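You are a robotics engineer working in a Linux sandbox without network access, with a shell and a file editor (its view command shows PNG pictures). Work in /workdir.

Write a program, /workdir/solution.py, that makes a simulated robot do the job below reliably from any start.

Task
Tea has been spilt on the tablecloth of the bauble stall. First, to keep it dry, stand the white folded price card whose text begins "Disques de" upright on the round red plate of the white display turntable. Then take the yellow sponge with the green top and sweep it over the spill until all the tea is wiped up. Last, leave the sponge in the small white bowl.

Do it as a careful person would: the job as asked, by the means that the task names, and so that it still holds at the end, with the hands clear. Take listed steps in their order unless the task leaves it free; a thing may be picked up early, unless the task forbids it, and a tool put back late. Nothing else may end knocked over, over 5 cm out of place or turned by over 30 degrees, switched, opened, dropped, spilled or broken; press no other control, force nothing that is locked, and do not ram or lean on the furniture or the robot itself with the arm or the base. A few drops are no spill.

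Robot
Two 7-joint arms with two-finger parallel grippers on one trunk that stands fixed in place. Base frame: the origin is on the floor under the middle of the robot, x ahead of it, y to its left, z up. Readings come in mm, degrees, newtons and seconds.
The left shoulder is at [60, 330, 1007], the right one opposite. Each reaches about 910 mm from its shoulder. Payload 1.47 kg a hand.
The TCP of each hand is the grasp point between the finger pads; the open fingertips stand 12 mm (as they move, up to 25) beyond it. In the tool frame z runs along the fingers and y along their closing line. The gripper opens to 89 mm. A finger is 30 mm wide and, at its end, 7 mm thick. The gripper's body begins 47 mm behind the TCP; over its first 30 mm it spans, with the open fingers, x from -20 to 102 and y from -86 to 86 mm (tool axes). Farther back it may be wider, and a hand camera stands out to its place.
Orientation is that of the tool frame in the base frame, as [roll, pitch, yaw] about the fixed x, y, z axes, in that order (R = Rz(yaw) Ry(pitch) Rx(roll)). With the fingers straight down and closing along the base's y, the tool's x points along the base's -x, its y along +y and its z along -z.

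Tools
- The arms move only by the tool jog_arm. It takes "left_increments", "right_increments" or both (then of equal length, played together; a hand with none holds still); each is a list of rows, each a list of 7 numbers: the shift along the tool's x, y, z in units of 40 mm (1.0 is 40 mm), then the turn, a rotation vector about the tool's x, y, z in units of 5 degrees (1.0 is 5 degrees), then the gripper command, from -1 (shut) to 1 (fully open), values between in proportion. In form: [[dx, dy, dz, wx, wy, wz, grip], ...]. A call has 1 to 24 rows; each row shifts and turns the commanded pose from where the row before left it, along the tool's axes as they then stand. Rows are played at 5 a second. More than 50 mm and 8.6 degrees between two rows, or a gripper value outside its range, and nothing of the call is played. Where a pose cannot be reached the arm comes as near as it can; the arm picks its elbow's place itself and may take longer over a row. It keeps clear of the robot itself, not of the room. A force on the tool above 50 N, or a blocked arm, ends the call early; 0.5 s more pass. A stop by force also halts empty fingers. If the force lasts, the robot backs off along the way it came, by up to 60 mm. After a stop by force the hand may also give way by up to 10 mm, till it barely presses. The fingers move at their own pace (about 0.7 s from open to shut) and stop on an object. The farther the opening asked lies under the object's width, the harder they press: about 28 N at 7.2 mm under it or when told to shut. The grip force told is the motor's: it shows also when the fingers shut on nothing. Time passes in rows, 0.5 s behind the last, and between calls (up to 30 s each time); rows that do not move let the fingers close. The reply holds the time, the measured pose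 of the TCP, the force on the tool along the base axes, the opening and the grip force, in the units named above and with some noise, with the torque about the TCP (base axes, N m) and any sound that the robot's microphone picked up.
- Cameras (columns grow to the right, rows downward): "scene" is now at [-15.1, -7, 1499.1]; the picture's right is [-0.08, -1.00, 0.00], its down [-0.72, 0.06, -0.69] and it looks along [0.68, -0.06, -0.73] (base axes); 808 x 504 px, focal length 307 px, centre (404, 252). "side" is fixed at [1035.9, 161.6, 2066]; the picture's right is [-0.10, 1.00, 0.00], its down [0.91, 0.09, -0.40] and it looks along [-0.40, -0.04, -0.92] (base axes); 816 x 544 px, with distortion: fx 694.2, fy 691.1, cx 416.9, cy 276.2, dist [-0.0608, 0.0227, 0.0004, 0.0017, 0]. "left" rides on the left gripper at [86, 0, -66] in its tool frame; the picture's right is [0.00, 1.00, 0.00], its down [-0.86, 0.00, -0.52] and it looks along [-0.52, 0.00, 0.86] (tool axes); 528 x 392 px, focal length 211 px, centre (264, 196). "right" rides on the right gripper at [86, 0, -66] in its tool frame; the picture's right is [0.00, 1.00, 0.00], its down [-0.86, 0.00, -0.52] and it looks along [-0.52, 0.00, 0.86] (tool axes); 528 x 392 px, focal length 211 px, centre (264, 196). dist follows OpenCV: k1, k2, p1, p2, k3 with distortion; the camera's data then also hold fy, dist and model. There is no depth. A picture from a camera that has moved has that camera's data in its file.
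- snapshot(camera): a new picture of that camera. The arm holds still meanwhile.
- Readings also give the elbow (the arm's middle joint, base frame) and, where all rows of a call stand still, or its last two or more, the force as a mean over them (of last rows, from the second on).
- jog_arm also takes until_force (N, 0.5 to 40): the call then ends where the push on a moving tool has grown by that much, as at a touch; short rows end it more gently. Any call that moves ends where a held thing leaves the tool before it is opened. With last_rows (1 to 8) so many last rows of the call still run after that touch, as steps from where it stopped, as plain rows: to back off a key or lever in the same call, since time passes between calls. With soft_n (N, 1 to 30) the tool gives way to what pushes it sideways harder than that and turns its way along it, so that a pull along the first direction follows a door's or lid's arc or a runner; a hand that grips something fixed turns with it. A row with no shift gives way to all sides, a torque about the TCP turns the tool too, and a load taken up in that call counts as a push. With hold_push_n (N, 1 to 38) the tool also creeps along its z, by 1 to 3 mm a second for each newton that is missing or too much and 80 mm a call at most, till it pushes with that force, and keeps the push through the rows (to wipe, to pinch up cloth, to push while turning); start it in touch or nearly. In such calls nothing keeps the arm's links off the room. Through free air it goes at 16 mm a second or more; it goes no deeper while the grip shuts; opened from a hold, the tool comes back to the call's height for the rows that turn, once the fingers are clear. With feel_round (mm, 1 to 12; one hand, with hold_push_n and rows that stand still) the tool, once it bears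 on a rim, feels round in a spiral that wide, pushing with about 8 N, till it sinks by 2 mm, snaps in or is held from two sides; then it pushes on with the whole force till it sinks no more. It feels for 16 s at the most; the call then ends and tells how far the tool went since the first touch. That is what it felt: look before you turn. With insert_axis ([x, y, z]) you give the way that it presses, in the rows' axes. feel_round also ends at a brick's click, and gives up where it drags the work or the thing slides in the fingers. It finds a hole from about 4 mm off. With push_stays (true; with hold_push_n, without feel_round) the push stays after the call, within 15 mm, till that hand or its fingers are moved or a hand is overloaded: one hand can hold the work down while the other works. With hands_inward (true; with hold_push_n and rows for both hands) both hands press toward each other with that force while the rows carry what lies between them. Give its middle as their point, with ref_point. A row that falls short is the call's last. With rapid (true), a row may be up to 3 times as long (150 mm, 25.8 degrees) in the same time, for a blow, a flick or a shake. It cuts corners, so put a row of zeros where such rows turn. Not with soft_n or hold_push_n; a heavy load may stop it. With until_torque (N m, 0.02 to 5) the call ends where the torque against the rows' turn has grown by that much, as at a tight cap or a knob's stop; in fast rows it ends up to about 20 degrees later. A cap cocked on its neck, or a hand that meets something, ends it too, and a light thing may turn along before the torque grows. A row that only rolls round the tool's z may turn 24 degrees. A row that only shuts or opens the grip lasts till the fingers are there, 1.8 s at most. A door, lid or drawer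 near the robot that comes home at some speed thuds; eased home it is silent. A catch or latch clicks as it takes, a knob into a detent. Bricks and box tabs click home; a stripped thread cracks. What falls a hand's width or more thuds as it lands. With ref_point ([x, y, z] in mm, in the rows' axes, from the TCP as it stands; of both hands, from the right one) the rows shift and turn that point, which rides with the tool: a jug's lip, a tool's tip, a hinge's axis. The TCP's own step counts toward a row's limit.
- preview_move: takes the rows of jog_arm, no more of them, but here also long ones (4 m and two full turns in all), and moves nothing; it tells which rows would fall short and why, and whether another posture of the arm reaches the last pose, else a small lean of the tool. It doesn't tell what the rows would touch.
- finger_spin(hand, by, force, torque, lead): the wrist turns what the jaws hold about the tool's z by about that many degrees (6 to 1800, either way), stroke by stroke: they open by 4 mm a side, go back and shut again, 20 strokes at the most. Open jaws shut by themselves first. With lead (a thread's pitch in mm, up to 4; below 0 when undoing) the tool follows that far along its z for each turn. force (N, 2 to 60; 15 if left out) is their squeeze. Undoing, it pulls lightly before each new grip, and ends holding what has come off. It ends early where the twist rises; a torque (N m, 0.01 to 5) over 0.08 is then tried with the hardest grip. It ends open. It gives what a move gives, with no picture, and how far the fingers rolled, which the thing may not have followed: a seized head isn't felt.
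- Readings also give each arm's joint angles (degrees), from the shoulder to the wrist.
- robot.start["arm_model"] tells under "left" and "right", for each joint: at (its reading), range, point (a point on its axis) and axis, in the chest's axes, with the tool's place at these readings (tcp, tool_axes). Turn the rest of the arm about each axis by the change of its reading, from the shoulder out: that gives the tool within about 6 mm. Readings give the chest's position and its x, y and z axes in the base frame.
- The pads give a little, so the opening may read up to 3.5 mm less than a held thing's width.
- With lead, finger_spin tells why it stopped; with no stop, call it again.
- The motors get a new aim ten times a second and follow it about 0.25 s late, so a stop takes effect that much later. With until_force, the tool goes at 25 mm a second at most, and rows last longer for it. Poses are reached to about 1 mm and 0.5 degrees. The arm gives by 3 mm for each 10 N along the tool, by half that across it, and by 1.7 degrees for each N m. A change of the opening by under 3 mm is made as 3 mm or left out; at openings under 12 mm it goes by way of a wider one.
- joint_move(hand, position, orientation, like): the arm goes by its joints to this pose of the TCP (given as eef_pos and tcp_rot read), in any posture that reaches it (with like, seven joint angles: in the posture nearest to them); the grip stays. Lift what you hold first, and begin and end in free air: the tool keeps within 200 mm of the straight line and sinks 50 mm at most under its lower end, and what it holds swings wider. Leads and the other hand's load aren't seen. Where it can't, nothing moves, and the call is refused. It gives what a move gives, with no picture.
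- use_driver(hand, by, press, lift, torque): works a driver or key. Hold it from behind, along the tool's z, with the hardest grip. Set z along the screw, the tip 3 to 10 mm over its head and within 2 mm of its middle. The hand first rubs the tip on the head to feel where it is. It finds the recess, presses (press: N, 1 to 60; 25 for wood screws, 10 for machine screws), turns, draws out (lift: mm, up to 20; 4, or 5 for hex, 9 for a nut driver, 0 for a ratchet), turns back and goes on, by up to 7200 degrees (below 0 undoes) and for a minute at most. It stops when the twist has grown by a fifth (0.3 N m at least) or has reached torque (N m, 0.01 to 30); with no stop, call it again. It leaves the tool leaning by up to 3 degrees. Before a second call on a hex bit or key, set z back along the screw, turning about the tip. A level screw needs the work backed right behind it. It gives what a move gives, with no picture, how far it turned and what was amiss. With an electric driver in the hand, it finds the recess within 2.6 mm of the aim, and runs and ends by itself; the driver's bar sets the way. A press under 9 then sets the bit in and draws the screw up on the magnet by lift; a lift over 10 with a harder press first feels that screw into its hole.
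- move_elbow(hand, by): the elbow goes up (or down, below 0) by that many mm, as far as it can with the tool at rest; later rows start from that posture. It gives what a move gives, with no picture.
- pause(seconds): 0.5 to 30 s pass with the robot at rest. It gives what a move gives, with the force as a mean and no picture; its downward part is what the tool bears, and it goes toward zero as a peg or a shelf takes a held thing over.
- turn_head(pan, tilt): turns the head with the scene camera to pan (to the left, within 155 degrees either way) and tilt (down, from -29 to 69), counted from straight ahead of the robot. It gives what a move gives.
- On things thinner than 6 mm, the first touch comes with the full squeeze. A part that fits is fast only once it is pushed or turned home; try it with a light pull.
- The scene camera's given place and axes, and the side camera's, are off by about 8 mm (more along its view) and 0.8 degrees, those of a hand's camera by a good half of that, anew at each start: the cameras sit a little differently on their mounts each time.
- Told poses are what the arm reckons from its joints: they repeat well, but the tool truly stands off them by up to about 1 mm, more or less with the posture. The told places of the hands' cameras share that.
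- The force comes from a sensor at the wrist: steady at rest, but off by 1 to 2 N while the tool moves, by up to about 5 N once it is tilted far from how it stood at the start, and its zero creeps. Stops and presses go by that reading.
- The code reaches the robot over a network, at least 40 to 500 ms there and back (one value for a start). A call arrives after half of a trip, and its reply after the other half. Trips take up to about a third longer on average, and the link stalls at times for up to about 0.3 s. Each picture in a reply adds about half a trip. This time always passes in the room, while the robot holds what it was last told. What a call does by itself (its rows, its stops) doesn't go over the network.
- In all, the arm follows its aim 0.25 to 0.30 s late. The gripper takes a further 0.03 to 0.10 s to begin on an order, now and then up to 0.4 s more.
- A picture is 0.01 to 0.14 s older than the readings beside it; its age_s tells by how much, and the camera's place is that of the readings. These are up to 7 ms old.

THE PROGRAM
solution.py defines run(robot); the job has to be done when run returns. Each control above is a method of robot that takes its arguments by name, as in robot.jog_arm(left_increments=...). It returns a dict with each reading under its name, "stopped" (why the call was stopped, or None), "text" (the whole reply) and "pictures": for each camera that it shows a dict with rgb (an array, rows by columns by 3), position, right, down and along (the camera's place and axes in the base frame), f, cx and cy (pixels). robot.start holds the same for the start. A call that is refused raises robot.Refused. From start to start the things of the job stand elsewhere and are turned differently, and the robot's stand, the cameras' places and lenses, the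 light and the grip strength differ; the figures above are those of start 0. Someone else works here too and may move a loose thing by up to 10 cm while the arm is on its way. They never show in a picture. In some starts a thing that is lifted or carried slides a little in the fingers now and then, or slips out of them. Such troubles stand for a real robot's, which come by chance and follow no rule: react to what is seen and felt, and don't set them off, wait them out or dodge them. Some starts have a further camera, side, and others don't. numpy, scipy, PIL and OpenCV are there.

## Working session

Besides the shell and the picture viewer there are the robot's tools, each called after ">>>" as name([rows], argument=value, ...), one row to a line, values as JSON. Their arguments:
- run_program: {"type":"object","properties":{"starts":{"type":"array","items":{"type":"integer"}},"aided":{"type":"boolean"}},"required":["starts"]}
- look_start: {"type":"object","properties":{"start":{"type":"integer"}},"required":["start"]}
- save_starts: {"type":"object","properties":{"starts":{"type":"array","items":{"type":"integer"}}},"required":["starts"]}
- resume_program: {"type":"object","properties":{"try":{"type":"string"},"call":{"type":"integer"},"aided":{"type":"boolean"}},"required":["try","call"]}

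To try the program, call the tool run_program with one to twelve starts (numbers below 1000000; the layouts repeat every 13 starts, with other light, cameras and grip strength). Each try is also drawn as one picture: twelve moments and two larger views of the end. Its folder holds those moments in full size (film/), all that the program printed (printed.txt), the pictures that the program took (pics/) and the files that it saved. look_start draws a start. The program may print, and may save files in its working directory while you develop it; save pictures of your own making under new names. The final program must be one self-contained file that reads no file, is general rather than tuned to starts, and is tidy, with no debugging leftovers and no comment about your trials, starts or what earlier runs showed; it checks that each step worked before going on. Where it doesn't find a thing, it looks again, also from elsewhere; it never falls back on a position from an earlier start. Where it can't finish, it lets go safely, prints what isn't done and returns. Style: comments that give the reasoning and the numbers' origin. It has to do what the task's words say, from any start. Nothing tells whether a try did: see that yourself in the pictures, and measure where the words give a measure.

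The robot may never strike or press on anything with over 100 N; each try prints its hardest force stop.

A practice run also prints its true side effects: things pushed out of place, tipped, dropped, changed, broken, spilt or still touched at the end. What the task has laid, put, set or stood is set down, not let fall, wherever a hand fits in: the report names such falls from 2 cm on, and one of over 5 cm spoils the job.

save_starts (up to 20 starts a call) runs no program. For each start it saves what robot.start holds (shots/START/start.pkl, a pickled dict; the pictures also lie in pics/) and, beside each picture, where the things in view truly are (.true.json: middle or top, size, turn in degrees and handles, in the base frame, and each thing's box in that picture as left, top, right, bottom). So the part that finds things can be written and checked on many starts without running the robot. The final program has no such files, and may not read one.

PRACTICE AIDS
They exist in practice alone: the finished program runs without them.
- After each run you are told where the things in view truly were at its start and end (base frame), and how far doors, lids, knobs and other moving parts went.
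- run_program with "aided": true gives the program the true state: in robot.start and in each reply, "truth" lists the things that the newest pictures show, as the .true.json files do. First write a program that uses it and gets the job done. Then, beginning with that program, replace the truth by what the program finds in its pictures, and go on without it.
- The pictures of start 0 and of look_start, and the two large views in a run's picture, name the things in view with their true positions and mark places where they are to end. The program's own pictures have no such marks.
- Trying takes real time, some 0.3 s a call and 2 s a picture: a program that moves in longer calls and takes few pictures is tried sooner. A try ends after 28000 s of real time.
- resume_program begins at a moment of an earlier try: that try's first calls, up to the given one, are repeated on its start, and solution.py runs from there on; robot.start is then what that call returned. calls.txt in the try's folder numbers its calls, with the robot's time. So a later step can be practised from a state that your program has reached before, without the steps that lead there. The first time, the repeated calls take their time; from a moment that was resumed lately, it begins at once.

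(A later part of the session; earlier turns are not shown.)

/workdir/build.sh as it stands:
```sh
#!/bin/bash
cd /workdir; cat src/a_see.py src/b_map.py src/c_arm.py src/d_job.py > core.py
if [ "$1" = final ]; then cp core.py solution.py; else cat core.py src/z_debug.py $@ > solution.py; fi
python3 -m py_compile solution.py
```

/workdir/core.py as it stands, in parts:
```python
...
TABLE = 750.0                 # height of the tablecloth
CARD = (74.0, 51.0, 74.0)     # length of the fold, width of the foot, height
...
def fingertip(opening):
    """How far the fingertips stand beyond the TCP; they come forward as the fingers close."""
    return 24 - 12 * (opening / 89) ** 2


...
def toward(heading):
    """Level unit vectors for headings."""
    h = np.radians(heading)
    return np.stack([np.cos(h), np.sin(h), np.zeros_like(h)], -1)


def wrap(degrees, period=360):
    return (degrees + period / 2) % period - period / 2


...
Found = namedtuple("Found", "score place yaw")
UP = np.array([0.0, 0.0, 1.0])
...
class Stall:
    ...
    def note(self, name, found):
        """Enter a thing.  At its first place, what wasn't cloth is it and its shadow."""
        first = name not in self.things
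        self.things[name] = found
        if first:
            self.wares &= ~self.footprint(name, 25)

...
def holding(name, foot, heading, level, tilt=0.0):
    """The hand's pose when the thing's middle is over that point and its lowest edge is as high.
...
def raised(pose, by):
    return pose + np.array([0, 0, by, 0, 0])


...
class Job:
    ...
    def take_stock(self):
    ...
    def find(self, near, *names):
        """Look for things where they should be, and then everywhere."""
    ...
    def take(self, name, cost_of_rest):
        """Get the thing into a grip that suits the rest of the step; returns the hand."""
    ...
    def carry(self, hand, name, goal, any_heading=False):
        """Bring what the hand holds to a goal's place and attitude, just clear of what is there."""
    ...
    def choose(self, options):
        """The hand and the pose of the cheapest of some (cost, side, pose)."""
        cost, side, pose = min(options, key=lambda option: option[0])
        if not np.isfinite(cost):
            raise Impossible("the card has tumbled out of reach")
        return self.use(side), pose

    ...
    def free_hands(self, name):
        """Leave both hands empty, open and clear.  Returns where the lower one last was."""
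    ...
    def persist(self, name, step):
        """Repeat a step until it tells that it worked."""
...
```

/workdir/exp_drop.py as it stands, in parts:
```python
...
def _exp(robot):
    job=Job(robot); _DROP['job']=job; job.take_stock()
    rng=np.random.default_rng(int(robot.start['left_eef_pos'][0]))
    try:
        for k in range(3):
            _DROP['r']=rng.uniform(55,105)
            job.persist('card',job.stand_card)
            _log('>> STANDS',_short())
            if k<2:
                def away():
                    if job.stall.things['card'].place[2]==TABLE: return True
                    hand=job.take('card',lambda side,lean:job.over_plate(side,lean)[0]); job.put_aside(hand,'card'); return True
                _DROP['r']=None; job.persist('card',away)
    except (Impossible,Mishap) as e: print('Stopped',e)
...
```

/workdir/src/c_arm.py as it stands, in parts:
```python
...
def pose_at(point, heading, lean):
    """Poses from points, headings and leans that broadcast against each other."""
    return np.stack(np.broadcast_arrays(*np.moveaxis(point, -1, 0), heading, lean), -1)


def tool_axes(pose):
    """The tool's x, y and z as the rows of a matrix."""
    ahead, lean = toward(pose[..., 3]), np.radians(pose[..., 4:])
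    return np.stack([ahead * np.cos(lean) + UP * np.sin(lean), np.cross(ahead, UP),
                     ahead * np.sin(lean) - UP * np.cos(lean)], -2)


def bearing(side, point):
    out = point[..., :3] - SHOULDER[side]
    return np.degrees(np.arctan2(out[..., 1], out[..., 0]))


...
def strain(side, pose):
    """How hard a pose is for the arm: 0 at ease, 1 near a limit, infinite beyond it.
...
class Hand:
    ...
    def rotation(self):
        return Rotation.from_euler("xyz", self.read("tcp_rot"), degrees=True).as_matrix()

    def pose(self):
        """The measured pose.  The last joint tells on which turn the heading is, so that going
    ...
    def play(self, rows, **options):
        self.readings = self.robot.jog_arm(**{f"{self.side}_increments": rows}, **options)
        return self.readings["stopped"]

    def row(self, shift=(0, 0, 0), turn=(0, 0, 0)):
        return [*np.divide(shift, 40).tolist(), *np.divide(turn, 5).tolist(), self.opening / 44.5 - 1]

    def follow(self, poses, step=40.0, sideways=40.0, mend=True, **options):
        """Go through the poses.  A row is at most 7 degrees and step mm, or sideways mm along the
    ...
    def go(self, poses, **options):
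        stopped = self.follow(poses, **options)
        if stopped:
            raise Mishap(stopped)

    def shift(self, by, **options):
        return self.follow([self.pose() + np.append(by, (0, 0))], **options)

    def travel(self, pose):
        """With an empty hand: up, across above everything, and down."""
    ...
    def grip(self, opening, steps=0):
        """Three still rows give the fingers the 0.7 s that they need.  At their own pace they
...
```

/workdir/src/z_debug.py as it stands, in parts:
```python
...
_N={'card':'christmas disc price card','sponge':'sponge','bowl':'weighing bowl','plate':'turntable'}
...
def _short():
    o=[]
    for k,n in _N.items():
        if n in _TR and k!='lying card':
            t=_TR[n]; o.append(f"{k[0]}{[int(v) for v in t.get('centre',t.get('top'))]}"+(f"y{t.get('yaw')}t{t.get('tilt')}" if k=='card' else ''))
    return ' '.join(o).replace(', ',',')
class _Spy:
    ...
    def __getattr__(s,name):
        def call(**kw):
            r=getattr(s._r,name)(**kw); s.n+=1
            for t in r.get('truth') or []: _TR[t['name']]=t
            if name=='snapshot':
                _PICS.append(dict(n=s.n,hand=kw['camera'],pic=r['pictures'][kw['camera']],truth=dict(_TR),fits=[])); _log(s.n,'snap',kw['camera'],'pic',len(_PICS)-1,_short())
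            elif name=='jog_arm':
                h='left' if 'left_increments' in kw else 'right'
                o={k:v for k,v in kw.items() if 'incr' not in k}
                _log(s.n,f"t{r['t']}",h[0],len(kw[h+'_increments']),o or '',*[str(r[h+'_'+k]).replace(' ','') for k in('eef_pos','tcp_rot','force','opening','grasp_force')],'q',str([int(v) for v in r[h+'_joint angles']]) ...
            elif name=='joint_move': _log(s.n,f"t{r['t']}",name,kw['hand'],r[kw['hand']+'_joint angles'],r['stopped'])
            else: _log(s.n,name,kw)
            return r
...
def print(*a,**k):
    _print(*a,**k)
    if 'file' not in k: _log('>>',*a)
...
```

>>> run_program(starts=[6,9,4,12], aided=true)

```text
start 6: the program ran to its end; ended at 423 s after 184 calls; force stops 0; side effects: sponge was laid on the spill, not wiped over it; picture: runs/048_start6/film.png
truly, at the start (base frame, mm): christmas disc price card middle [464.0, -216.0, 787.0], turned 70.0 degrees; turntable top [567.0, 522.0, 796.0], turned -43.0 degrees; sponge middle [506.0, 37.0, 766.0]; weighing bowl middle [516.0, 170.0, 774.0], turned -91.0 degrees; turntable switch middle [506.0, 467.0, 767.0], slid to 0.0 (shut 0.0, open 14.0); turntable plate middle [567.0, 522.0, 792.0], turned to 0.0 degrees (shut 0.0, open 360.0); display turntable middle [567.0, 522.0, 768.0], turned -43.0 degrees; bauble middle [691.0, -47.0, 814.0], turned -27.0 degrees; bauble cap middle [707.0, -15.0, 823.0], turned -27.0 degrees; acrylic disc middle [594.0, -287.0, 751.0], turned -52.0 degrees; bauble middle [720.0, -153.0, 787.0], turned -32.0 degrees; bauble middle [703.0, -223.0, 790.0], turned -33.0 degrees; bauble cap middle [723.0, -193.0, 797.0], turned -33.0 degrees; bauble cap middle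 [738.0, -123.0, 794.0], turned -32.0 degrees; acrylic disc middle [517.0, -353.0, 751.0], turned -60.0 degrees; bauble cap middle [714.0, 101.0, 795.0], turned -25.0 degrees
truly, at the end (base frame, mm): christmas disc price card middle [600.0, 343.0, 787.0], turned -133.0 degrees; turntable top [567.0, 522.0, 796.0], turned -43.0 degrees; sponge middle [506.0, 37.0, 766.0]; weighing bowl middle [516.0, 170.0, 774.0], turned -91.0 degrees; turntable switch middle [506.0, 467.0, 767.0], slid to 0.0 (shut 0.0, open 14.0); turntable plate middle [567.0, 522.0, 792.0], turned to 0.0 degrees (shut 0.0, open 360.0); display turntable middle [567.0, 522.0, 768.0], turned -43.0 degrees; bauble cap middle [593.0, -580.0, 830.0], turned -56.0 degrees; eighteen euro price card middle [485.0, -548.0, 753.0], turned -86.0 degrees; bauble middle [579.0, -572.0, 797.0], turned -56.0 degrees; wooden peg middle [413.0, -413.0, 746.0], turned -90.0 degrees; bauble cap middle [592.0, -695.0, 831.0], turned -64.0 degrees; acrylic disc middle [550.0, -456.0, 751.0], turned -70.0 degrees; speckled card stand middle [589.0, -560.0, 761.0], turned -89.0 degrees; bauble middle [580.0, -689.0, 797.0], turned -64.0 degrees; acrylic disc middle [517.0, -353.0, 751.0], turned -60.0 degrees
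truly, parts that move: turntable switch slides from 0 (shut) to 14 (open) mm: 0 at the start, 0 to 0 on the way, 0 at the end; turntable plate turns from 0 (shut) to 360 (open) degrees: 0 at the start, 0 to 0 on the way, 0 at the end
spot [650. 295. 750.] 134.3503
Looking again: stopped in row 10 (left hand): the held thing left the tool
Looking again: stopped in row 3 (left hand): the held thing left the tool

start 9: the program ran to its end; ended at 330 s after 164 calls; force stops 0; side effects: sponge was laid on the spill, not wiped over it; picture: runs/048_start9/film.png
truly, at the start (base frame, mm): christmas disc price card middle [527.0, -251.0, 787.0], turned -81.0 degrees; turntable top [560.0, 397.0, 796.0], turned -85.0 degrees; sponge middle [618.0, -11.0, 766.0]; weighing bowl middle [720.0, 179.0, 774.0], turned -38.0 degrees; turntable switch middle [478.0, 397.0, 767.0], slid to 0.0 (shut 0.0, open 14.0); turntable plate middle [560.0, 397.0, 792.0], turned to 0.0 degrees (shut 0.0, open 360.0); display turntable middle [560.0, 397.0, 768.0], turned -85.0 degrees; bauble middle [741.0, -96.0, 814.0], turned -27.0 degrees; bauble cap middle [757.0, -65.0, 823.0], turned -27.0 degrees; bauble cap middle [764.0, 51.0, 795.0], turned -25.0 degrees; bauble middle [749.0, 20.0, 786.0], turned -25.0 degrees; acrylic disc middle [644.0, -337.0, 751.0], turned -52.0 degrees; bauble middle [770.0, -203.0, 787.0], turned -32.0 degrees; acrylic disc middle [567.0, -403.0, 751.0], turned -60.0 degrees; bauble cap middle [788.0, -173.0, 794.0], turned -32.0 degrees; bauble middle [753.0, -273.0, 790.0], turned -33.0 degrees
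truly, at the end (base frame, mm): christmas disc price card middle [576.0, 192.0, 787.0], turned -168.0 degrees; turntable top [560.0, 397.0, 796.0], turned -85.0 degrees; sponge middle [618.0, -11.0, 766.0]; weighing bowl middle [720.0, 179.0, 774.0], turned -38.0 degrees; turntable plate middle [560.0, 397.0, 792.0], turned to 0.0 degrees (shut 0.0, open 360.0); turntable switch middle [478.0, 397.0, 767.0], slid to 0.0 (shut 0.0, open 14.0); display turntable middle [560.0, 397.0, 768.0], turned -85.0 degrees; wooden peg middle [463.0, -463.0, 746.0], turned -90.0 degrees; eighteen euro price card middle [535.0, -598.0, 753.0], turned -86.0 degrees; bauble cap middle [643.0, -629.0, 830.0], turned -56.0 degrees; bauble middle [629.0, -622.0, 797.0], turned -56.0 degrees; acrylic disc middle [600.0, -506.0, 751.0], turned -70.0 degrees; acrylic disc middle [567.0, -403.0, 751.0], turned -60.0 degrees; bauble cap middle [764.0, 51.0, 795.0], turned -25.0 degrees; speckled card stand middle [639.0, -610.0, 761.0], turned -89.0 degrees; bauble middle [749.0, 20.0, 786.0], turned -25.0 degrees
truly, parts that move: turntable switch slides from 0 (shut) to 14 (open) mm: 0 at the start, 0 to 0 on the way, 0 at the end; turntable plate turns from 0 (shut) to 360 (open) degrees: 0 at the start, 0 to 0 on the way, 0 at the end
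spot [580. 120. 750.] 100.0
Looking again: nothing bore on the hand where it was lowered

start 4: the program ran to its end; ended at 353 s after 168 calls; force stops 0; side effects: sponge was laid on the spill, not wiped over it; picture: runs/048_start4/film.png
truly, at the start (base frame, mm): christmas disc price card middle [522.0, -217.0, 787.0], turned 3.0 degrees; turntable top [612.0, 540.0, 796.0], turned 4.0 degrees; sponge middle [585.0, 44.0, 766.0]; weighing bowl middle [614.0, 200.0, 774.0], turned 169.0 degrees; bauble middle [741.0, -47.0, 814.0], turned -27.0 degrees; bauble cap middle [757.0, -15.0, 823.0], turned -27.0 degrees; acrylic disc middle [644.0, -287.0, 751.0], turned -52.0 degrees; acrylic disc middle [567.0, -353.0, 751.0], turned -60.0 degrees; bauble middle [753.0, -223.0, 790.0], turned -33.0 degrees; bauble middle [770.0, -153.0, 787.0], turned -32.0 degrees; bauble cap middle [773.0, -193.0, 797.0], turned -33.0 degrees; bauble cap middle [788.0, -123.0, 794.0], turned -32.0 degrees; wooden peg middle [463.0, -413.0, 746.0], turned -90.0 degrees; bauble middle [749.0, 70.0, 786.0], turned -25.0 degrees; turntable switch middle [611.0, 458.0, 767.0], slid to 0.0 (shut 0.0, open 14.0); bauble cap middle [776.0, -273.0, 795.0], turned -36.0 degrees
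truly, at the end (base frame, mm): christmas disc price card middle [694.0, 282.0, 787.0], turned 35.0 degrees; turntable top [612.0, 540.0, 796.0], turned 4.0 degrees; sponge middle [585.0, 44.0, 766.0]; weighing bowl middle [614.0, 200.0, 774.0], turned 169.0 degrees; turntable switch middle [611.0, 458.0, 767.0], slid to 0.0 (shut 0.0, open 14.0); turntable plate middle [612.0, 540.0, 792.0], turned to 0.0 degrees (shut 0.0, open 360.0); display turntable middle [612.0, 540.0, 768.0], turned 4.0 degrees; eighteen euro price card middle [535.0, -548.0, 753.0], turned -86.0 degrees; wooden peg middle [463.0, -413.0, 746.0], turned -90.0 degrees; bauble cap middle [643.0, -580.0, 830.0], turned -56.0 degrees; bauble middle [629.0, -572.0, 797.0], turned -56.0 degrees; acrylic disc middle [600.0, -456.0, 751.0], turned -70.0 degrees; bauble cap middle [642.0, -695.0, 831.0], turned -64.0 degrees; wooden sledge middle [928.0, 471.0, 820.0], turned -34.0 degrees; bauble cap middle [764.0, 101.0, 795.0], turned -25.0 degrees; small yarn tree middle [945.0, 461.0, 998.0], turned -90.0 degrees
truly, parts that move: turntable switch slides from 0 (shut) to 14 (open) mm: 0 at the start, 0 to 0 on the way, 0 at the end; turntable plate turns from 0 (shut) to 360 (open) degrees: 0 at the start, 0 to 0 on the way, 0 at the end
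spot [655. 340. 750.] 96.56604

start 12: the program ran to its end; ended at 355 s after 161 calls; force stops 0; side effects: sponge was laid on the spill, not wiped over it; picture: runs/048_start12/film.png
truly, at the start (base frame, mm): christmas disc price card middle [511.0, -295.0, 787.0], turned 92.0 degrees; turntable top [565.0, 547.0, 796.0], turned -152.0 degrees; sponge middle [500.0, 33.0, 766.0]; weighing bowl middle [485.0, 305.0, 774.0], turned 176.0 degrees; bauble middle [691.0, -97.0, 814.0], turned -27.0 degrees; bauble cap middle [707.0, -65.0, 823.0], turned -27.0 degrees; turntable plate middle [565.0, 547.0, 792.0], turned to 0.0 degrees (shut 0.0, open 360.0); bauble middle [699.0, 20.0, 786.0], turned -25.0 degrees; display turntable middle [565.0, 547.0, 768.0], turned -152.0 degrees; bauble cap middle [714.0, 51.0, 795.0], turned -25.0 degrees; bauble cap middle [738.0, -173.0, 794.0], turned -32.0 degrees; bauble middle [720.0, -203.0, 787.0], turned -32.0 degrees; bauble cap middle [723.0, -243.0, 797.0], turned -33.0 degrees; bauble middle [703.0, -273.0, 790.0], turned -33.0 degrees; bauble middle [792.0, -95.0, 801.0], turned -32.0 degrees; acrylic disc middle [594.0, -337.0, 751.0], turned -52.0 degrees
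truly, at the end (base frame, mm): christmas disc price card middle [661.0, 311.0, 787.0], turned 176.0 degrees; turntable top [565.0, 547.0, 796.0], turned -152.0 degrees; sponge middle [500.0, 33.0, 766.0]; weighing bowl middle [485.0, 305.0, 774.0], turned 176.0 degrees; turntable plate middle [565.0, 547.0, 792.0], turned to 0.0 degrees (shut 0.0, open 360.0); display turntable middle [565.0, 547.0, 768.0], turned -152.0 degrees; bauble cap middle [593.0, -630.0, 830.0], turned -56.0 degrees; wooden peg middle [413.0, -463.0, 746.0], turned -90.0 degrees; eighteen euro price card middle [485.0, -598.0, 753.0], turned -86.0 degrees; bauble middle [579.0, -622.0, 797.0], turned -56.0 degrees; acrylic disc middle [550.0, -506.0, 751.0], turned -70.0 degrees; wooden sledge middle [878.0, 421.0, 820.0], turned -34.0 degrees; small yarn tree middle [895.0, 411.0, 998.0], turned -90.0 degrees; acrylic disc middle [517.0, -403.0, 751.0], turned -60.0 degrees; speckled card stand middle [589.0, -610.0, 761.0], turned -89.0 degrees; bauble cap middle [592.0, -745.0, 831.0], turned -64.0 degrees
truly, parts that move: turntable plate turns from 0 (shut) to 360 (open) degrees: 0 at the start, 0 to 0 on the way, 0 at the end
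spot [655. 240. 750.] 130.0
```

```bash
cd /workdir && cat > exp_roll2.py <<'E'

def _exp(robot):
    job=Job(robot); job.take_stock()
    rng=np.random.default_rng(int(robot.start['left_eef_pos'][0]))
    st=job.stall
    room=st.room('card').astype(np.float32); ok=(st.points[...,0]<640)&(st.points[...,1]<480)&(st.points[...,1]>-100)
    spot=st.points[np.unravel_index((room*ok).argmax(),room.shape)]; print('spot',spot,(room*ok).max())
    def lay():
        hand=job.take('card',lambda side,lean: (side!='left')*9+lean/3)
        s=rng.choice([-1,1]); h=bearing('left',spot)+s*rng.uniform(45,100)
        goal=holding('card',spot,h,hand.level)
        job.carry(hand,'card',goal)
        hand.go([raised(goal,8)],step=10)
        ax=tool_axes(hand.pose())@toward(hand.pose()[3])
        hand.play([hand.row(turn=-s*3.5*ax)]*14)
        hand.play([hand.row(hand.rotation().T@(-1.5*UP))]*10,until_force=2)
        hand.grip(45)
        hand.play([hand.row((0,0,-6))]*12)
        hand.play([hand.row(hand.rotation().T@(20*UP))]*2)
        hand.play([hand.row(turn=s*7*ax)]*7)
        return True
    _ru=Job.roll_upright
    def ru(s,m,t):
        b=_short().split(' ')[0]; _ru(s,m,t); s.robot.snapshot(camera='left'); print('rolled',b,_short().split(' ')[0])
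    Job.roll_upright=ru
    try:
        for k in range(4):
            job.persist('card',lay)
            job.free_hands('card'); near=spot
            for _ in range(4):
                try: job.find(near,'card'); break
                except Mishap as m: near=job.free_hands('card')
            print('stands',_short().split(' ')[0])
    except (Impossible,Mishap) as e: print('Stopped',e)
_run=_exp
E
./build.sh exp_roll2.py
```

```text
(no output)
```

>>> run_program(starts=[6,12,9], aided=true)

```text
start 6: the program ran to its end; ended at 1243 s after 406 calls; force stops 0; side effects: sponge was laid on the spill, not wiped over it; picture: runs/049_start6/film.png
truly, at the start (base frame, mm): christmas disc price card middle [464.0, -216.0, 787.0], turned 70.0 degrees; turntable top [567.0, 522.0, 796.0], turned -43.0 degrees; sponge middle [506.0, 37.0, 766.0]; weighing bowl middle [516.0, 170.0, 774.0], turned -91.0 degrees; turntable switch middle [506.0, 467.0, 767.0], slid to 0.0 (shut 0.0, open 14.0); turntable plate middle [567.0, 522.0, 792.0], turned to 0.0 degrees (shut 0.0, open 360.0); display turntable middle [567.0, 522.0, 768.0], turned -43.0 degrees; bauble middle [691.0, -47.0, 814.0], turned -27.0 degrees; bauble cap middle [707.0, -15.0, 823.0], turned -27.0 degrees; acrylic disc middle [594.0, -287.0, 751.0], turned -52.0 degrees; bauble middle [720.0, -153.0, 787.0], turned -32.0 degrees; bauble middle [703.0, -223.0, 790.0], turned -33.0 degrees; bauble cap middle [723.0, -193.0, 797.0], turned -33.0 degrees; bauble cap middle [738.0, -123.0, 794.0], turned -32.0 degrees; acrylic disc middle [517.0, -353.0, 751.0], turned -60.0 degrees; bauble cap middle [714.0, 101.0, 795.0], turned -25.0 degrees
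truly, at the end (base frame, mm): christmas disc price card middle [680.0, 296.0, 787.0], turned -89.0 degrees; turntable top [567.0, 522.0, 796.0], turned -43.0 degrees; sponge middle [506.0, 37.0, 766.0]; weighing bowl middle [516.0, 170.0, 774.0], turned -91.0 degrees; turntable plate middle [567.0, 522.0, 792.0], turned to 0.0 degrees (shut 0.0, open 360.0); display turntable middle [567.0, 522.0, 768.0], turned -43.0 degrees; turntable switch middle [506.0, 467.0, 767.0], slid to 0.0 (shut 0.0, open 14.0); small yarn tree middle [895.0, 461.0, 998.0], turned -90.0 degrees; wooden sledge middle [878.0, 471.0, 820.0], turned -34.0 degrees; bauble cap middle [593.0, -580.0, 830.0], turned -56.0 degrees; eighteen euro price card middle [485.0, -548.0, 753.0], turned -86.0 degrees; bauble middle [579.0, -572.0, 797.0], turned -56.0 degrees; wooden peg middle [413.0, -413.0, 746.0], turned -90.0 degrees; bauble cap middle [592.0, -695.0, 831.0], turned -64.0 degrees; bauble cap middle [714.0, 101.0, 795.0], turned -25.0 degrees; acrylic disc middle [550.0, -456.0, 751.0], turned -70.0 degrees
truly, parts that move: turntable switch slides from 0 (shut) to 14 (open) mm: 0 at the start, 0 to 0 on the way, 0 at the end; turntable plate turns from 0 (shut) to 360 (open) degrees: 0 at the start, 0 to 0 on the way, 0 at the end; cash box key turns from 0 (shut) to 90 (open) degrees: 0 at the start, 0 to 0 on the way, 0 at the end; cash box lid turns from 0 (shut) to 105 (open) degrees: -0 at the start, -0 to -0 on the way, -0 at the end; card reader enter key slides from 0 (shut) to 2 (open) mm: -0 at the start, -0 to -0 on the way, -0 at the end; card reader clear key slides from 0 (shut) to 2 (open) mm: -0 at the start, -0 to -0 on the way, -0 at the end
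spot [635. 295. 750.] 123.79418
Looking again: stopped in row 20 (left hand): the held thing left the tool
rolled c[624,304,762]y-138.0t109 c[663,261,787]y-138.0t0
stands c[663,261,787]y-138.0t0
Looking again: stopped in row 4 (left hand): the held thing left the tool
rolled c[617,294,762]y99.0t109 c[603,292,762]y99.0t109
rolled c[603,292,762]y99.0t109 c[654,300,787]y99.0t0
stands c[654,300,787]y99.0t0
Looking again: stopped in row 9 (left hand): the held thing left the tool
rolled c[626,296,762]y-92.0t109 c[680,294,787]y-92.0t0
stands c[680,294,787]y-92.0t0
rolled c[628,295,762]y-88.0t109 c[680,296,787]y-89.0t0
stands c[680,296,787]y-89.0t0

start 12: the program ran to its end; ended at 1292 s after 404 calls; force stops 0; side effects: sponge was laid on the spill, not wiped over it; picture: runs/049_start12/film.png
truly, at the start (base frame, mm): christmas disc price card middle [511.0, -295.0, 787.0], turned 92.0 degrees; turntable top [565.0, 547.0, 796.0], turned -152.0 degrees; sponge middle [500.0, 33.0, 766.0]; weighing bowl middle [485.0, 305.0, 774.0], turned 176.0 degrees; bauble middle [691.0, -97.0, 814.0], turned -27.0 degrees; bauble cap middle [707.0, -65.0, 823.0], turned -27.0 degrees; turntable plate middle [565.0, 547.0, 792.0], turned to 0.0 degrees (shut 0.0, open 360.0); bauble middle [699.0, 20.0, 786.0], turned -25.0 degrees; display turntable middle [565.0, 547.0, 768.0], turned -152.0 degrees; bauble cap middle [714.0, 51.0, 795.0], turned -25.0 degrees; bauble cap middle [738.0, -173.0, 794.0], turned -32.0 degrees; bauble middle [720.0, -203.0, 787.0], turned -32.0 degrees; bauble cap middle [723.0, -243.0, 797.0], turned -33.0 degrees; bauble middle [703.0, -273.0, 790.0], turned -33.0 degrees; bauble middle [792.0, -95.0, 801.0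], turned -32.0 degrees; acrylic disc middle [594.0, -337.0, 751.0], turned -52.0 degrees
truly, at the end (base frame, mm): christmas disc price card middle [636.0, 183.0, 787.0], turned 106.0 degrees; turntable top [565.0, 547.0, 796.0], turned -152.0 degrees; sponge middle [500.0, 33.0, 766.0]; weighing bowl middle [485.0, 305.0, 774.0], turned 176.0 degrees; bauble cap middle [714.0, 51.0, 795.0], turned -25.0 degrees; bauble cap middle [593.0, -630.0, 830.0], turned -56.0 degrees; wooden peg middle [413.0, -463.0, 746.0], turned -90.0 degrees; turntable plate middle [565.0, 547.0, 792.0], turned to 0.0 degrees (shut 0.0, open 360.0); eighteen euro price card middle [485.0, -598.0, 753.0], turned -86.0 degrees; display turntable middle [565.0, 547.0, 768.0], turned -152.0 degrees; bauble middle [579.0, -622.0, 797.0], turned -56.0 degrees; bauble middle [699.0, 20.0, 786.0], turned -25.0 degrees; acrylic disc middle [550.0, -506.0, 751.0], turned -70.0 degrees; small yarn tree middle [895.0, 411.0, 998.0], turned -90.0 degrees; wooden sledge middle [878.0, 421.0, 820.0], turned -34.0 degrees; acrylic disc middle [517.0, -403.0, 751.0], turned -60.0 degrees
truly, parts that move: turntable plate turns from 0 (shut) to 360 (open) degrees: 0 at the start, 0 to 0 on the way, 0 at the end
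spot [610. 180. 750.] 125.299644
Looking again: stopped in row 12 (right hand): the held thing left the tool
The card has come to stand in the tea, so its foot is wet.
rolled c[592,179,762]y102.0t109 c[642,190,787]y101.0t0
stands c[642,190,787]y101.0t0
rolled c[605,190,762]y-133.0t109 c[607,188,762]y-133.0t109
rolled c[607,188,762]y-133.0t109 c[610,187,762]y-133.0t109
rolled c[610,187,762]y-133.0t109 c[612,185,762]y-133.0t109
rolled c[612,185,762]y-133.0t109 c[649,149,787]y-133.0t0
stands c[649,149,787]y-133.0t0
Looking again: stopped in row 4 (left hand): the held thing left the tool
rolled c[603,192,762]y-136.0t109 c[605,190,762]y-136.0t109
rolled c[605,190,762]y-136.0t109 c[641,154,787]y-136.0t0
stands c[641,154,787]y-136.0t0
rolled c[599,172,762]y104.0t109 c[587,171,762]y104.0t109
rolled c[587,171,762]y104.0t109 c[636,183,787]y106.0t0
stands c[636,183,787]y106.0t0

start 9: the program ran to its end; ended at 672 s after 287 calls; force stops 0; side effects: sponge was laid on the spill, not wiped over it; picture: runs/049_start9/film.png
truly, at the start (base frame, mm): christmas disc price card middle [527.0, -251.0, 787.0], turned -81.0 degrees; turntable top [560.0, 397.0, 796.0], turned -85.0 degrees; sponge middle [618.0, -11.0, 766.0]; weighing bowl middle [720.0, 179.0, 774.0], turned -38.0 degrees; turntable switch middle [478.0, 397.0, 767.0], slid to 0.0 (shut 0.0, open 14.0); turntable plate middle [560.0, 397.0, 792.0], turned to 0.0 degrees (shut 0.0, open 360.0); display turntable middle [560.0, 397.0, 768.0], turned -85.0 degrees; bauble middle [741.0, -96.0, 814.0], turned -27.0 degrees; bauble cap middle [757.0, -65.0, 823.0], turned -27.0 degrees; bauble cap middle [764.0, 51.0, 795.0], turned -25.0 degrees; bauble middle [749.0, 20.0, 786.0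], turned -25.0 degrees; acrylic disc middle [644.0, -337.0, 751.0], turned -52.0 degrees; bauble middle [770.0, -203.0, 787.0], turned -32.0 degrees; acrylic disc middle [567.0, -403.0, 751.0], turned -60.0 degrees; bauble cap middle [788.0, -173.0, 794.0], turned -32.0 degrees; bauble middle [753.0, -273.0, 790.0], turned -33.0 degrees
truly, at the end (base frame, mm): christmas disc price card middle [613.0, 122.0, 787.0], turned -85.0 degrees; turntable top [560.0, 397.0, 796.0], turned -85.0 degrees; sponge middle [618.0, -11.0, 766.0]; weighing bowl middle [720.0, 179.0, 774.0], turned -38.0 degrees; turntable plate middle [560.0, 397.0, 792.0], turned to 0.0 degrees (shut 0.0, open 360.0); display turntable middle [560.0, 397.0, 768.0], turned -85.0 degrees; turntable switch middle [478.0, 397.0, 767.0], slid to 0.0 (shut 0.0, open 14.0); bauble cap middle [764.0, 51.0, 795.0], turned -25.0 degrees; bauble middle [749.0, 20.0, 786.0], turned -25.0 degrees; wooden peg middle [463.0, -463.0, 746.0], turned -90.0 degrees; eighteen euro price card middle [535.0, -598.0, 753.0], turned -86.0 degrees; bauble cap middle [643.0, -629.0, 830.0], turned -56.0 degrees; bauble middle [629.0, -622.0, 797.0], turned -56.0 degrees; acrylic disc middle [600.0, -506.0, 751.0], turned -70.0 degrees; acrylic disc middle [567.0, -403.0, 751.0], turned -60.0 degrees; bauble cap middle [757.0, -65.0, 823.0], turned -27.0 degrees
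truly, parts that move: turntable switch slides from 0 (shut) to 14 (open) mm: 0 at the start, 0 to 0 on the way, 0 at the end; turntable plate turns from 0 (shut) to 360 (open) degrees: 0 at the start, 0 to 0 on the way, 0 at the end
spot [580. 120. 750.] 100.0
rolled c[574,123,762]y55.0t109 c[615,94,787]y55.0t0
stands c[615,94,787]y55.0t0
Looking again: the card slipped out of the fingers
rolled c[567,136,762]y33.0t109 c[594,93,787]y33.0t0
stands c[594,93,787]y33.0t0
Looking again: stopped in row 18 (left hand): the held thing left the tool
Looking again: stopped in row 7 (left hand): the held thing left the tool
rolled c[569,119,762]y-98.0t109 c[621,111,787]y-98.0t0
stands c[621,111,787]y-98.0t0
Looking again: stopped in row 24 (left hand): the held thing left the tool
rolled c[562,117,762]y-84.0t109 c[613,122,787]y-85.0t0
stands c[613,122,787]y-85.0t0
```

```bash
cd /workdir && for r in 6 12; do grep -v 'mounting' runs/049_start$r/moves.txt | sed 's/ s\[.*$//; s/ q \[[^]]*\]//' | grep -B7 '>> rolled' | grep -v 'snap' | cut -c1-150; done
```

```text
101 t261.1 l 9  [644.0,282.7,850.4] [179.8,0.0,-48.3] [0.0,0.0,0.6] 29.9 0.0  
102 t263.4 l 6 {'until_force': 3} [645.3,284.1,824.0] [179.8,0.0,-47.8] [0.0,0.1,0.1] 29.9 0.0  
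103 t267.6 l 16 {'hold_push_n': 3} [644.5,283.9,818.9] [179.9,0.0,-47.8] [0.1,0.1,3.0] 29.9 0.3  
104 t273.4 l 24 {'hold_push_n': 3} [665.8,260.4,816.9] [179.9,0.0,-47.8] [-0.4,-0.8,2.9] 29.9 0.1  
105 t279.0 l 23 {'until_force': 6} [689.8,233.8,793.6] [-179.8,-0.2,-48.2] [-0.3,0.0,0.4] 29.9 0.1  
106 t281.0 l 5  [689.5,233.2,854.4] [179.9,0.0,-48.2] [-0.3,0.2,0.2] 29.9 0.1  
>> rolled c[624,304,762]y-138.0t109 c[663,261,787]y-138.0t0
--
169 t448.6 l 10  [647.3,300.5,850.7] [-179.9,0.1,8.9] [0.0,0.3,0.3] 29.9 0.1  
170 t450.9 l 6 {'until_force': 3} [647.5,299.4,823.7] [-179.9,0.1,8.9] [0.1,0.1,0.6] 29.9 0.0  
171 t455.1 l 16 {'hold_push_n': 3} [647.8,299.9,818.8] [-179.9,0.0,8.9] [0.0,0.1,2.1] 30.4 0.3  
172 t460.9 l 24 {'hold_push_n': 3} [678.0,304.7,817.0] [180.0,0.1,8.9] [0.2,0.2,2.7] 30.4 0.4  
173 t466.5 l 23 {'until_force': 6} [714.4,311.0,793.9] [-179.9,0.1,8.9] [0.0,0.2,0.1] 29.9 0.0  
174 t468.5 l 5  [714.3,310.7,853.9] [-179.9,0.0,8.9] [0.0,-0.2,-0.1] 29.9 0.0  
>> rolled c[617,294,762]y99.0t109 c[603,292,762]y99.0t109
--
289 t901.6 l 12  [632.9,298.4,850.8] [-179.9,-0.1,8.7] [-0.2,0.2,-0.1] 29.9 0.0  
290 t904.3 l 6 {'until_force': 3} [632.3,297.2,823.4] [-179.9,-0.1,8.6] [-0.3,0.0,0.8] 29.9 0.1 stopped in row 6 (left hand): the force on the tool ch
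291 t908.5 l 16 {'hold_push_n': 3} [632.5,297.3,819.2] [-179.9,-0.1,8.6] [-0.2,0.2,2.5] 30.4 0.5  
292 t914.3 l 24 {'hold_push_n': 3} [663.1,301.9,817.2] [-180.0,-0.1,8.6] [-0.2,-0.1,2.4] 29.9 0.2  
293 t920.0 l 23 {'until_force': 6} [699.1,307.4,794.2] [-179.9,0.4,8.6] [-0.3,0.3,0.4] 29.9 0.0  
294 t922.0 l 5  [698.6,307.6,853.9] [-179.9,0.4,8.6] [-0.5,0.0,-0.1] 29.9 0.0  
>> rolled c[603,292,762]y99.0t109 c[654,300,787]y99.0t0
--
348 t1070.2 l 9  [656.7,296.6,850.9] [179.8,0.0,-2.0] [-0.2,0.0,0.2] 30.4 0.0  
349 t1072.4 l 6 {'until_force': 3} [654.9,296.2,824.0] [179.8,-0.1,-2.0] [-0.2,0.3,0.5] 30.4 0.0  
350 t1076.7 l 16 {'hold_push_n': 3} [655.6,295.8,819.0] [179.9,-0.1,-2.0] [-0.5,-0.1,2.4] 30.4 0.3  
351 t1082.5 l 24 {'hold_push_n': 3} [687.1,295.0,817.5] [179.9,-0.1,-2.0] [0.0,0.7,1.6] 30.4 0.2  
352 t1088.1 l 23 {'until_force': 6} [722.6,293.4,794.8] [-179.6,-0.1,-2.1] [0.0,0.0,0.4] 30.4 0.1  
353 t1090.2 l 5  [722.9,293.9,854.7] [179.9,-0.2,-2.0] [-0.4,-0.1,0.1] 30.4 0.1  
>> rolled c[626,296,762]y-92.0t109 c[680,294,787]y-92.0t0
--
392 t1207.8 l 11  [657.2,296.8,851.5] [-179.9,-0.2,1.2] [-0.1,-0.1,0.5] 29.9 0.0  
393 t1210.3 l 6 {'until_force': 3} [659.0,297.0,823.1] [-179.9,-0.1,1.7] [0.3,0.0,1.2] 29.9 0.1 stopped in row 6 (left hand): the force on the tool ch
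394 t1214.5 l 16 {'hold_push_n': 3} [658.8,296.7,819.0] [-179.9,-0.1,1.7] [0.1,-0.1,1.9] 29.9 0.0  
395 t1220.4 l 24 {'hold_push_n': 3} [690.3,297.8,817.4] [-179.9,-0.1,1.7] [0.5,0.9,2.4] 29.9 0.1  
396 t1225.8 l 22 {'until_force': 6} [724.7,297.9,793.7] [180.0,0.4,1.1] [-0.1,0.3,0.3] 29.9 0.1  
397 t1228.6 l 5  [725.1,298.1,852.7] [180.0,0.4,1.2] [-0.1,-0.2,0.6] 29.9 0.1  
>> rolled c[628,295,762]y-88.0t109 c[680,296,787]y-89.0t0
92 t233.7 l 11  [621.7,183.4,852.1] [-180.0,-0.2,11.9] [-0.8,-0.3,0.0] 30.1 0.0  
93 t235.8 l 6 {'until_force': 3} [622.5,184.6,825.3] [180.0,0.2,11.8] [-0.8,-0.1,0.0] 30.1 0.0  
94 t239.9 l 16 {'hold_push_n': 3} [622.7,183.3,819.1] [180.0,0.1,11.9] [-0.3,-0.1,3.0] 30.1 0.5  
95 t245.7 l 24 {'hold_push_n': 3} [652.6,190.2,814.8] [180.0,0.3,11.9] [-0.2,0.0,2.2] 30.1 0.5  
96 t251.2 l 23 {'until_force': 6} [686.8,198.1,794.9] [180.0,-0.2,11.9] [-0.5,-0.2,0.0] 30.1 0.1  
97 t253.1 l 5  [686.6,198.7,855.0] [180.0,-0.3,11.9] [-0.4,-0.2,-0.1] 30.1 0.0  
>> rolled c[592,179,762]y102.0t109 c[642,190,787]y101.0t0
--
134 t358.4 l 6 {'until_force': 3} [628.5,169.0,825.6] [180.0,-0.3,-42.5] [-0.7,-0.3,0.3] 29.5 0.0  
135 t362.5 l 16 {'hold_push_n': 3} [628.5,168.6,818.9] [180.0,-0.3,-42.5] [0.1,-0.2,1.9] 30.1 0.3  
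136 t368.2 l 24 {'hold_push_n': 3} [651.3,147.0,805.7] [180.0,-0.3,-42.5] [-0.6,0.1,0.0] 29.5 0.0  
137 t374.1 l 24 {'until_force': 6} [675.4,125.9,801.5] [179.9,-0.3,-42.5] [-0.6,-0.3,0.4] 29.5 0.1  
138 t375.6 l 3 {'until_force': 6} [677.6,123.1,795.9] [179.9,0.4,-42.5] [-0.8,-0.2,0.5] 29.5 0.0  
139 t377.5 l 5  [677.5,123.8,857.1] [-180.0,0.3,-42.5] [-0.7,-0.2,0.3] 29.5 0.0  
>> rolled c[605,190,762]y-133.0t109 c[607,188,762]y-133.0t109
--
164 t478.3 l 8  [629.6,165.9,852.3] [179.9,0.2,-42.7] [-1.0,-0.1,0.4] 29.5 0.0  
165 t480.4 l 6 {'until_force': 3} [629.5,166.8,824.7] [179.9,0.2,-42.7] [-0.5,-0.3,0.9] 29.5 0.0  
166 t484.5 l 16 {'hold_push_n': 3} [629.7,167.1,819.4] [180.0,0.2,-42.7] [-0.6,-0.4,3.0] 30.1 0.6  
167 t490.2 l 24 {'hold_push_n': 3} [651.8,145.5,812.2] [179.9,0.2,-42.7] [-0.8,-0.1,0.2] 29.5 0.1  
168 t495.9 l 24 {'until_force': 6} [678.5,121.9,795.6] [-179.7,-0.1,-43.2] [-0.7,0.0,0.4] 29.5 0.1  
169 t497.8 l 5  [678.4,122.1,856.0] [-180.0,0.0,-43.3] [-0.6,-0.4,0.2] 29.5 0.0  
>> rolled c[607,188,762]y-133.0t109 c[610,187,762]y-133.0t109
--
195 t602.9 l 6 {'until_force': 3} [632.3,164.4,825.1] [179.9,0.0,-42.6] [-0.8,-0.1,0.6] 29.5 0.1  
196 t607.0 l 16 {'hold_push_n': 3} [632.6,163.8,819.8] [179.9,0.0,-42.6] [-0.5,-0.1,1.8] 30.1 0.6  
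197 t612.7 l 24 {'hold_push_n': 3} [655.4,143.4,805.7] [179.9,0.0,-42.6] [-0.6,-0.3,0.7] 29.5 0.1  
198 t618.4 l 24 {'until_force': 6} [678.5,122.1,801.4] [-179.7,-0.3,-42.6] [-0.8,-0.2,0.5] 29.5 0.0  
199 t619.9 l 3 {'until_force': 6} [681.1,118.8,795.7] [179.9,0.0,-43.1] [-0.7,-0.3,0.6] 29.5 0.0  
200 t621.8 l 5  [681.5,119.5,855.8] [179.9,0.0,-43.1] [-0.7,-0.3,-0.2] 29.5 0.0  
>> rolled c[610,187,762]y-133.0t109 c[612,185,762]y-133.0t109
--
225 t725.7 l 8  [635.2,162.9,852.6] [-179.8,0.1,-43.2] [-0.8,-0.2,0.2] 29.5 0.1  
226 t728.0 l 6 {'until_force': 3} [635.0,164.1,824.0] [-179.9,0.1,-42.8] [-0.6,-0.5,0.4] 29.5 0.1  
227 t732.0 l 16 {'hold_push_n': 3} [634.9,164.2,818.8] [-179.9,0.1,-42.8] [-0.2,-0.1,2.2] 30.1 0.7  
228 t737.8 l 24 {'hold_push_n': 3} [657.3,143.7,816.7] [-179.9,0.1,-42.8] [-0.6,-0.3,2.1] 30.1 0.0  
229 t743.4 l 23 {'until_force': 6} [683.2,117.1,795.1] [179.8,-0.3,-43.2] [-0.6,0.0,0.4] 29.5 0.0  
230 t745.3 l 5  [683.2,117.3,855.4] [-179.8,0.0,-43.3] [-1.0,-0.4,0.4] 29.5 0.2  
>> rolled c[612,185,762]y-133.0t109 c[649,149,787]y-133.0t0
--
286 t886.4 l 6 {'until_force': 3} [624.7,169.8,826.9] [180.0,-0.3,-46.3] [-1.5,-0.7,0.2] 29.5 0.1  
287 t890.5 l 16 {'hold_push_n': 3} [625.3,169.9,818.8] [179.9,-0.4,-46.3] [-1.0,-0.1,3.8] 29.5 0.0  
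288 t896.2 l 24 {'hold_push_n': 3} [647.4,147.0,805.7] [179.9,-0.4,-46.3] [-0.8,0.0,0.3] 29.5 0.0  
289 t901.9 l 24 {'until_force': 6} [667.8,124.5,803.2] [-179.8,0.1,-45.8] [-0.8,-0.5,0.2] 29.5 0.0  
290 t903.6 l 4 {'until_force': 6} [670.8,120.7,797.6] [-179.8,0.1,-46.3] [-0.7,-0.4,0.4] 29.5 0.0  
291 t905.5 l 5  [671.4,120.9,857.2] [179.5,0.0,-46.3] [-0.6,-0.4,-0.2] 29.5 0.1  
>> rolled c[603,192,762]y-136.0t109 c[605,190,762]y-136.0t109
--
316 t1006.4 l 8  [625.7,167.4,850.6] [179.7,0.0,-45.9] [-0.7,-0.4,0.3] 29.5 0.1  
317 t1008.5 l 6 {'until_force': 3} [626.3,166.3,824.9] [-179.9,-0.2,-45.4] [-0.9,-0.5,0.2] 29.5 0.1  
318 t1012.6 l 16 {'hold_push_n': 3} [626.7,166.8,817.2] [-179.9,-0.3,-45.4] [-0.4,-0.3,1.9] 29.5 0.0  
319 t1018.3 l 24 {'hold_push_n': 3} [648.1,144.5,815.2] [-179.9,-0.2,-45.4] [-0.5,-0.6,2.3] 29.5 0.3  
320 t1023.8 l 23 {'until_force': 6} [672.7,120.2,794.3] [180.0,0.0,-45.9] [-0.8,-0.7,0.0] 29.5 0.1  
321 t1025.8 l 5  [673.3,119.8,855.1] [-179.9,0.0,-45.9] [-0.7,-0.8,0.1] 29.5 0.0  
>> rolled c[605,190,762]y-136.0t109 c[641,154,787]y-136.0t0
--
360 t1137.6 l 12  [628.1,177.6,853.6] [179.9,0.1,13.8] [-0.1,-0.6,0.9] 29.5 0.1  
361 t1139.7 l 6 {'until_force': 3} [628.1,178.4,824.1] [179.9,0.1,13.8] [-0.7,-0.8,0.3] 29.5 0.0  
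362 t1143.8 l 16 {'hold_push_n': 3} [627.8,178.0,819.1] [179.9,0.0,13.8] [-0.4,-1.2,2.5] 30.1 0.4  
363 t1149.5 l 24 {'hold_push_n': 3} [658.4,185.3,817.5] [179.9,0.1,13.8] [-0.3,-0.4,2.3] 30.1 0.4  
364 t1155.0 l 23 {'until_force': 6} [692.6,195.1,795.7] [179.9,0.1,13.8] [-0.7,-0.9,0.3] 29.5 0.1  
365 t1157.0 l 5  [693.2,194.9,856.5] [-179.7,-0.2,13.8] [-0.3,-0.7,0.3] 29.5 0.1  
>> rolled c[599,172,762]y104.0t109 c[587,171,762]y104.0t109
--
390 t1260.5 l 9  [616.6,176.7,850.9] [-179.9,0.1,13.6] [-0.5,-0.8,0.2] 29.5 0.1  
391 t1262.6 l 6 {'until_force': 3} [616.9,176.6,825.4] [-179.9,0.1,13.6] [-0.6,-0.7,-0.2] 29.5 0.0  
392 t1266.8 l 16 {'hold_push_n': 3} [617.6,175.7,819.8] [-180.0,-0.1,13.6] [-0.5,-0.8,2.7] 30.1 0.6  
393 t1272.5 l 24 {'hold_push_n': 3} [647.6,183.6,815.8] [180.0,0.1,13.6] [-0.3,-0.6,2.9] 30.1 0.2  
394 t1278.0 l 23 {'until_force': 6} [681.7,193.4,795.1] [180.0,0.1,14.1] [-0.6,-0.6,0.5] 29.5 0.0  
395 t1279.9 l 5  [681.2,193.2,855.5] [180.0,0.0,14.1] [-0.7,-0.8,0.0] 29.5 0.0  
>> rolled c[587,171,762]y104.0t109 c[636,183,787]y106.0t0
```

```bash
cd /workdir && cat > exp_roll3.py <<'E'

def _roll(self,middle,turn,off,push,rho,rows,mode):
        feet = [middle + turn @ (0, y, -CARD[2] / 2) for y in (-CARD[1] / 2, CARD[1] / 2)]
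        pivot, edge = sorted(feet, key=lambda foot: foot[2])
        across = np.degrees(np.arctan2(turn[0, 0], -turn[1, 0]))
        outward = toward(across) * np.sign((pivot - middle) @ toward(across))
        start = np.arctan2((edge - pivot) @ outward, (edge - pivot)[2])
        angles = np.linspace(max(start - 0.33, 0), 1.05, 8)[:, None]
        arc = pivot + (rho * np.sin(angles) + 15) * outward + rho * np.cos(angles) * UP
        arc[0] = edge + off * outward
        arc += fingertip(30) * UP
        hand, arc = self.choose([(strain(side, poses).max(), side, poses) for side in self.hands
                                 for poses in pose_at(arc, wrap(across + np.array([[0], [180]])), 0.0)])
        hand.opening = 30.0
        hand.travel(raised(arc[0], 30))
        hand.follow([raised(arc[0], 3)], step=5, until_force=3)
        hand.play([hand.row()] * 12, hold_push_n=push)
        draw = CARD[1] * (0.3 - np.sin(start)) * tool_axes(arc[0]) @ outward
        hand.play([hand.row(draw / rows)] * rows, hold_push_n=push)
        self.robot.snapshot(camera=hand.side); mid=_TR[_N['card']]['tilt']
        if mode=='force':
            a=np.linspace(0.05,0.9,17)[:,None]; p=48*np.sin(a)*outward+48*np.cos(a)*UP
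            hand.play([hand.row(tool_axes(arc[0])@d) for d in np.diff(p,axis=0)], hold_push_n=push)
        else: hand.follow(arc[1:], step=2, until_force=6)
        hand.shift(60 * UP, step=15)
        self.robot.snapshot(camera=hand.side)
        return mid
_V={'A':(3,3,45,24,'pos'),'B':(1,3,47.5,24,'pos'),'C':(1,2,47.5,12,'pos'),'D':(1,2,47.5,12,'force'),'E':(-1,3,49,12,'pos')}
def _exp(robot):
    job=Job(robot); job.take_stock()
    rng=np.random.default_rng(int(robot.start['left_eef_pos'][0]))
    st=job.stall; out=open('res.txt','w')
    room=st.room('card').astype(np.float32); ok=(st.points[...,0]<640)&(st.points[...,1]<480)&(st.points[...,1]>-100)
    spot=st.points[np.unravel_index((room*ok).argmax(),room.shape)]
    def lay():
        hand=job.take('card',lambda side,lean: (side!='left')*9+lean/3)
        s=rng.choice([-1,1]); h=bearing('left',spot)+s*rng.uniform(45,100)
        goal=holding('card',spot,h,hand.level)
        job.carry(hand,'card',goal)
        hand.go([raised(goal,8)],step=10)
        ax=tool_axes(hand.pose())@toward(hand.pose()[3])
        hand.play([hand.row(turn=-s*3.5*ax)]*14)
        hand.play([hand.row(hand.rotation().T@(-1.5*UP))]*10,until_force=2)
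        hand.grip(45)
        hand.play([hand.row((0,0,-6))]*12)
        hand.play([hand.row(hand.rotation().T@(20*UP))]*2)
        hand.play([hand.row(turn=s*7*ax)]*7)
        robot.snapshot(camera='left'); robot.snapshot(camera='scene')
        return True
    k=int(rng.integers(5))
    try:
        for _ in range(25):
            t=_TR[_N['card']]
            if t['tilt']<5:
                st.note('card',Found(1.0,np.array([*t['centre'][:2],TABLE]),t['yaw']))
                job.persist('card',lay); t=_TR[_N['card']]
            if abs(t['tilt']-109)>2: print('odd',t['tilt'],file=out); continue
            mid=np.array(t['centre'],float)+[*rng.normal(0,0.5,2),0.5]
            turn=min((Rotation.from_euler('xyz',(s*109,0,t['yaw']),degrees=True).as_matrix() for s in (1,-1)),key=lambda m:m[:,2]@toward(bearing('left',mid)))
            v='ABCDE'[k%5]; k+=1
            m=_roll(job,mid,turn,*_V[v]); u=_TR[_N['card']]
            print(v,'mid',m,'end',u['tilt'],'moved',round(-(np.array(u['centre'])-mid)@turn[:,2]),'yaw',t['yaw'],file=out,flush=True)
    except (Impossible,Mishap) as e: print('Stopped',e)
_run=_exp
E
sed -i "s/_PICS.append(dict(n=s.n,hand=kw\['camera'\],pic=r\['pictures'\]\[kw\['camera'\]\]/_PICS.append(dict(n=s.n,hand=kw['camera'],pic=r['pictures'][kw['camera']] if len(_PICS)<120 else None/" src/z_debug.py; ./build.sh exp_roll3.py
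```

```text
(no output)
```

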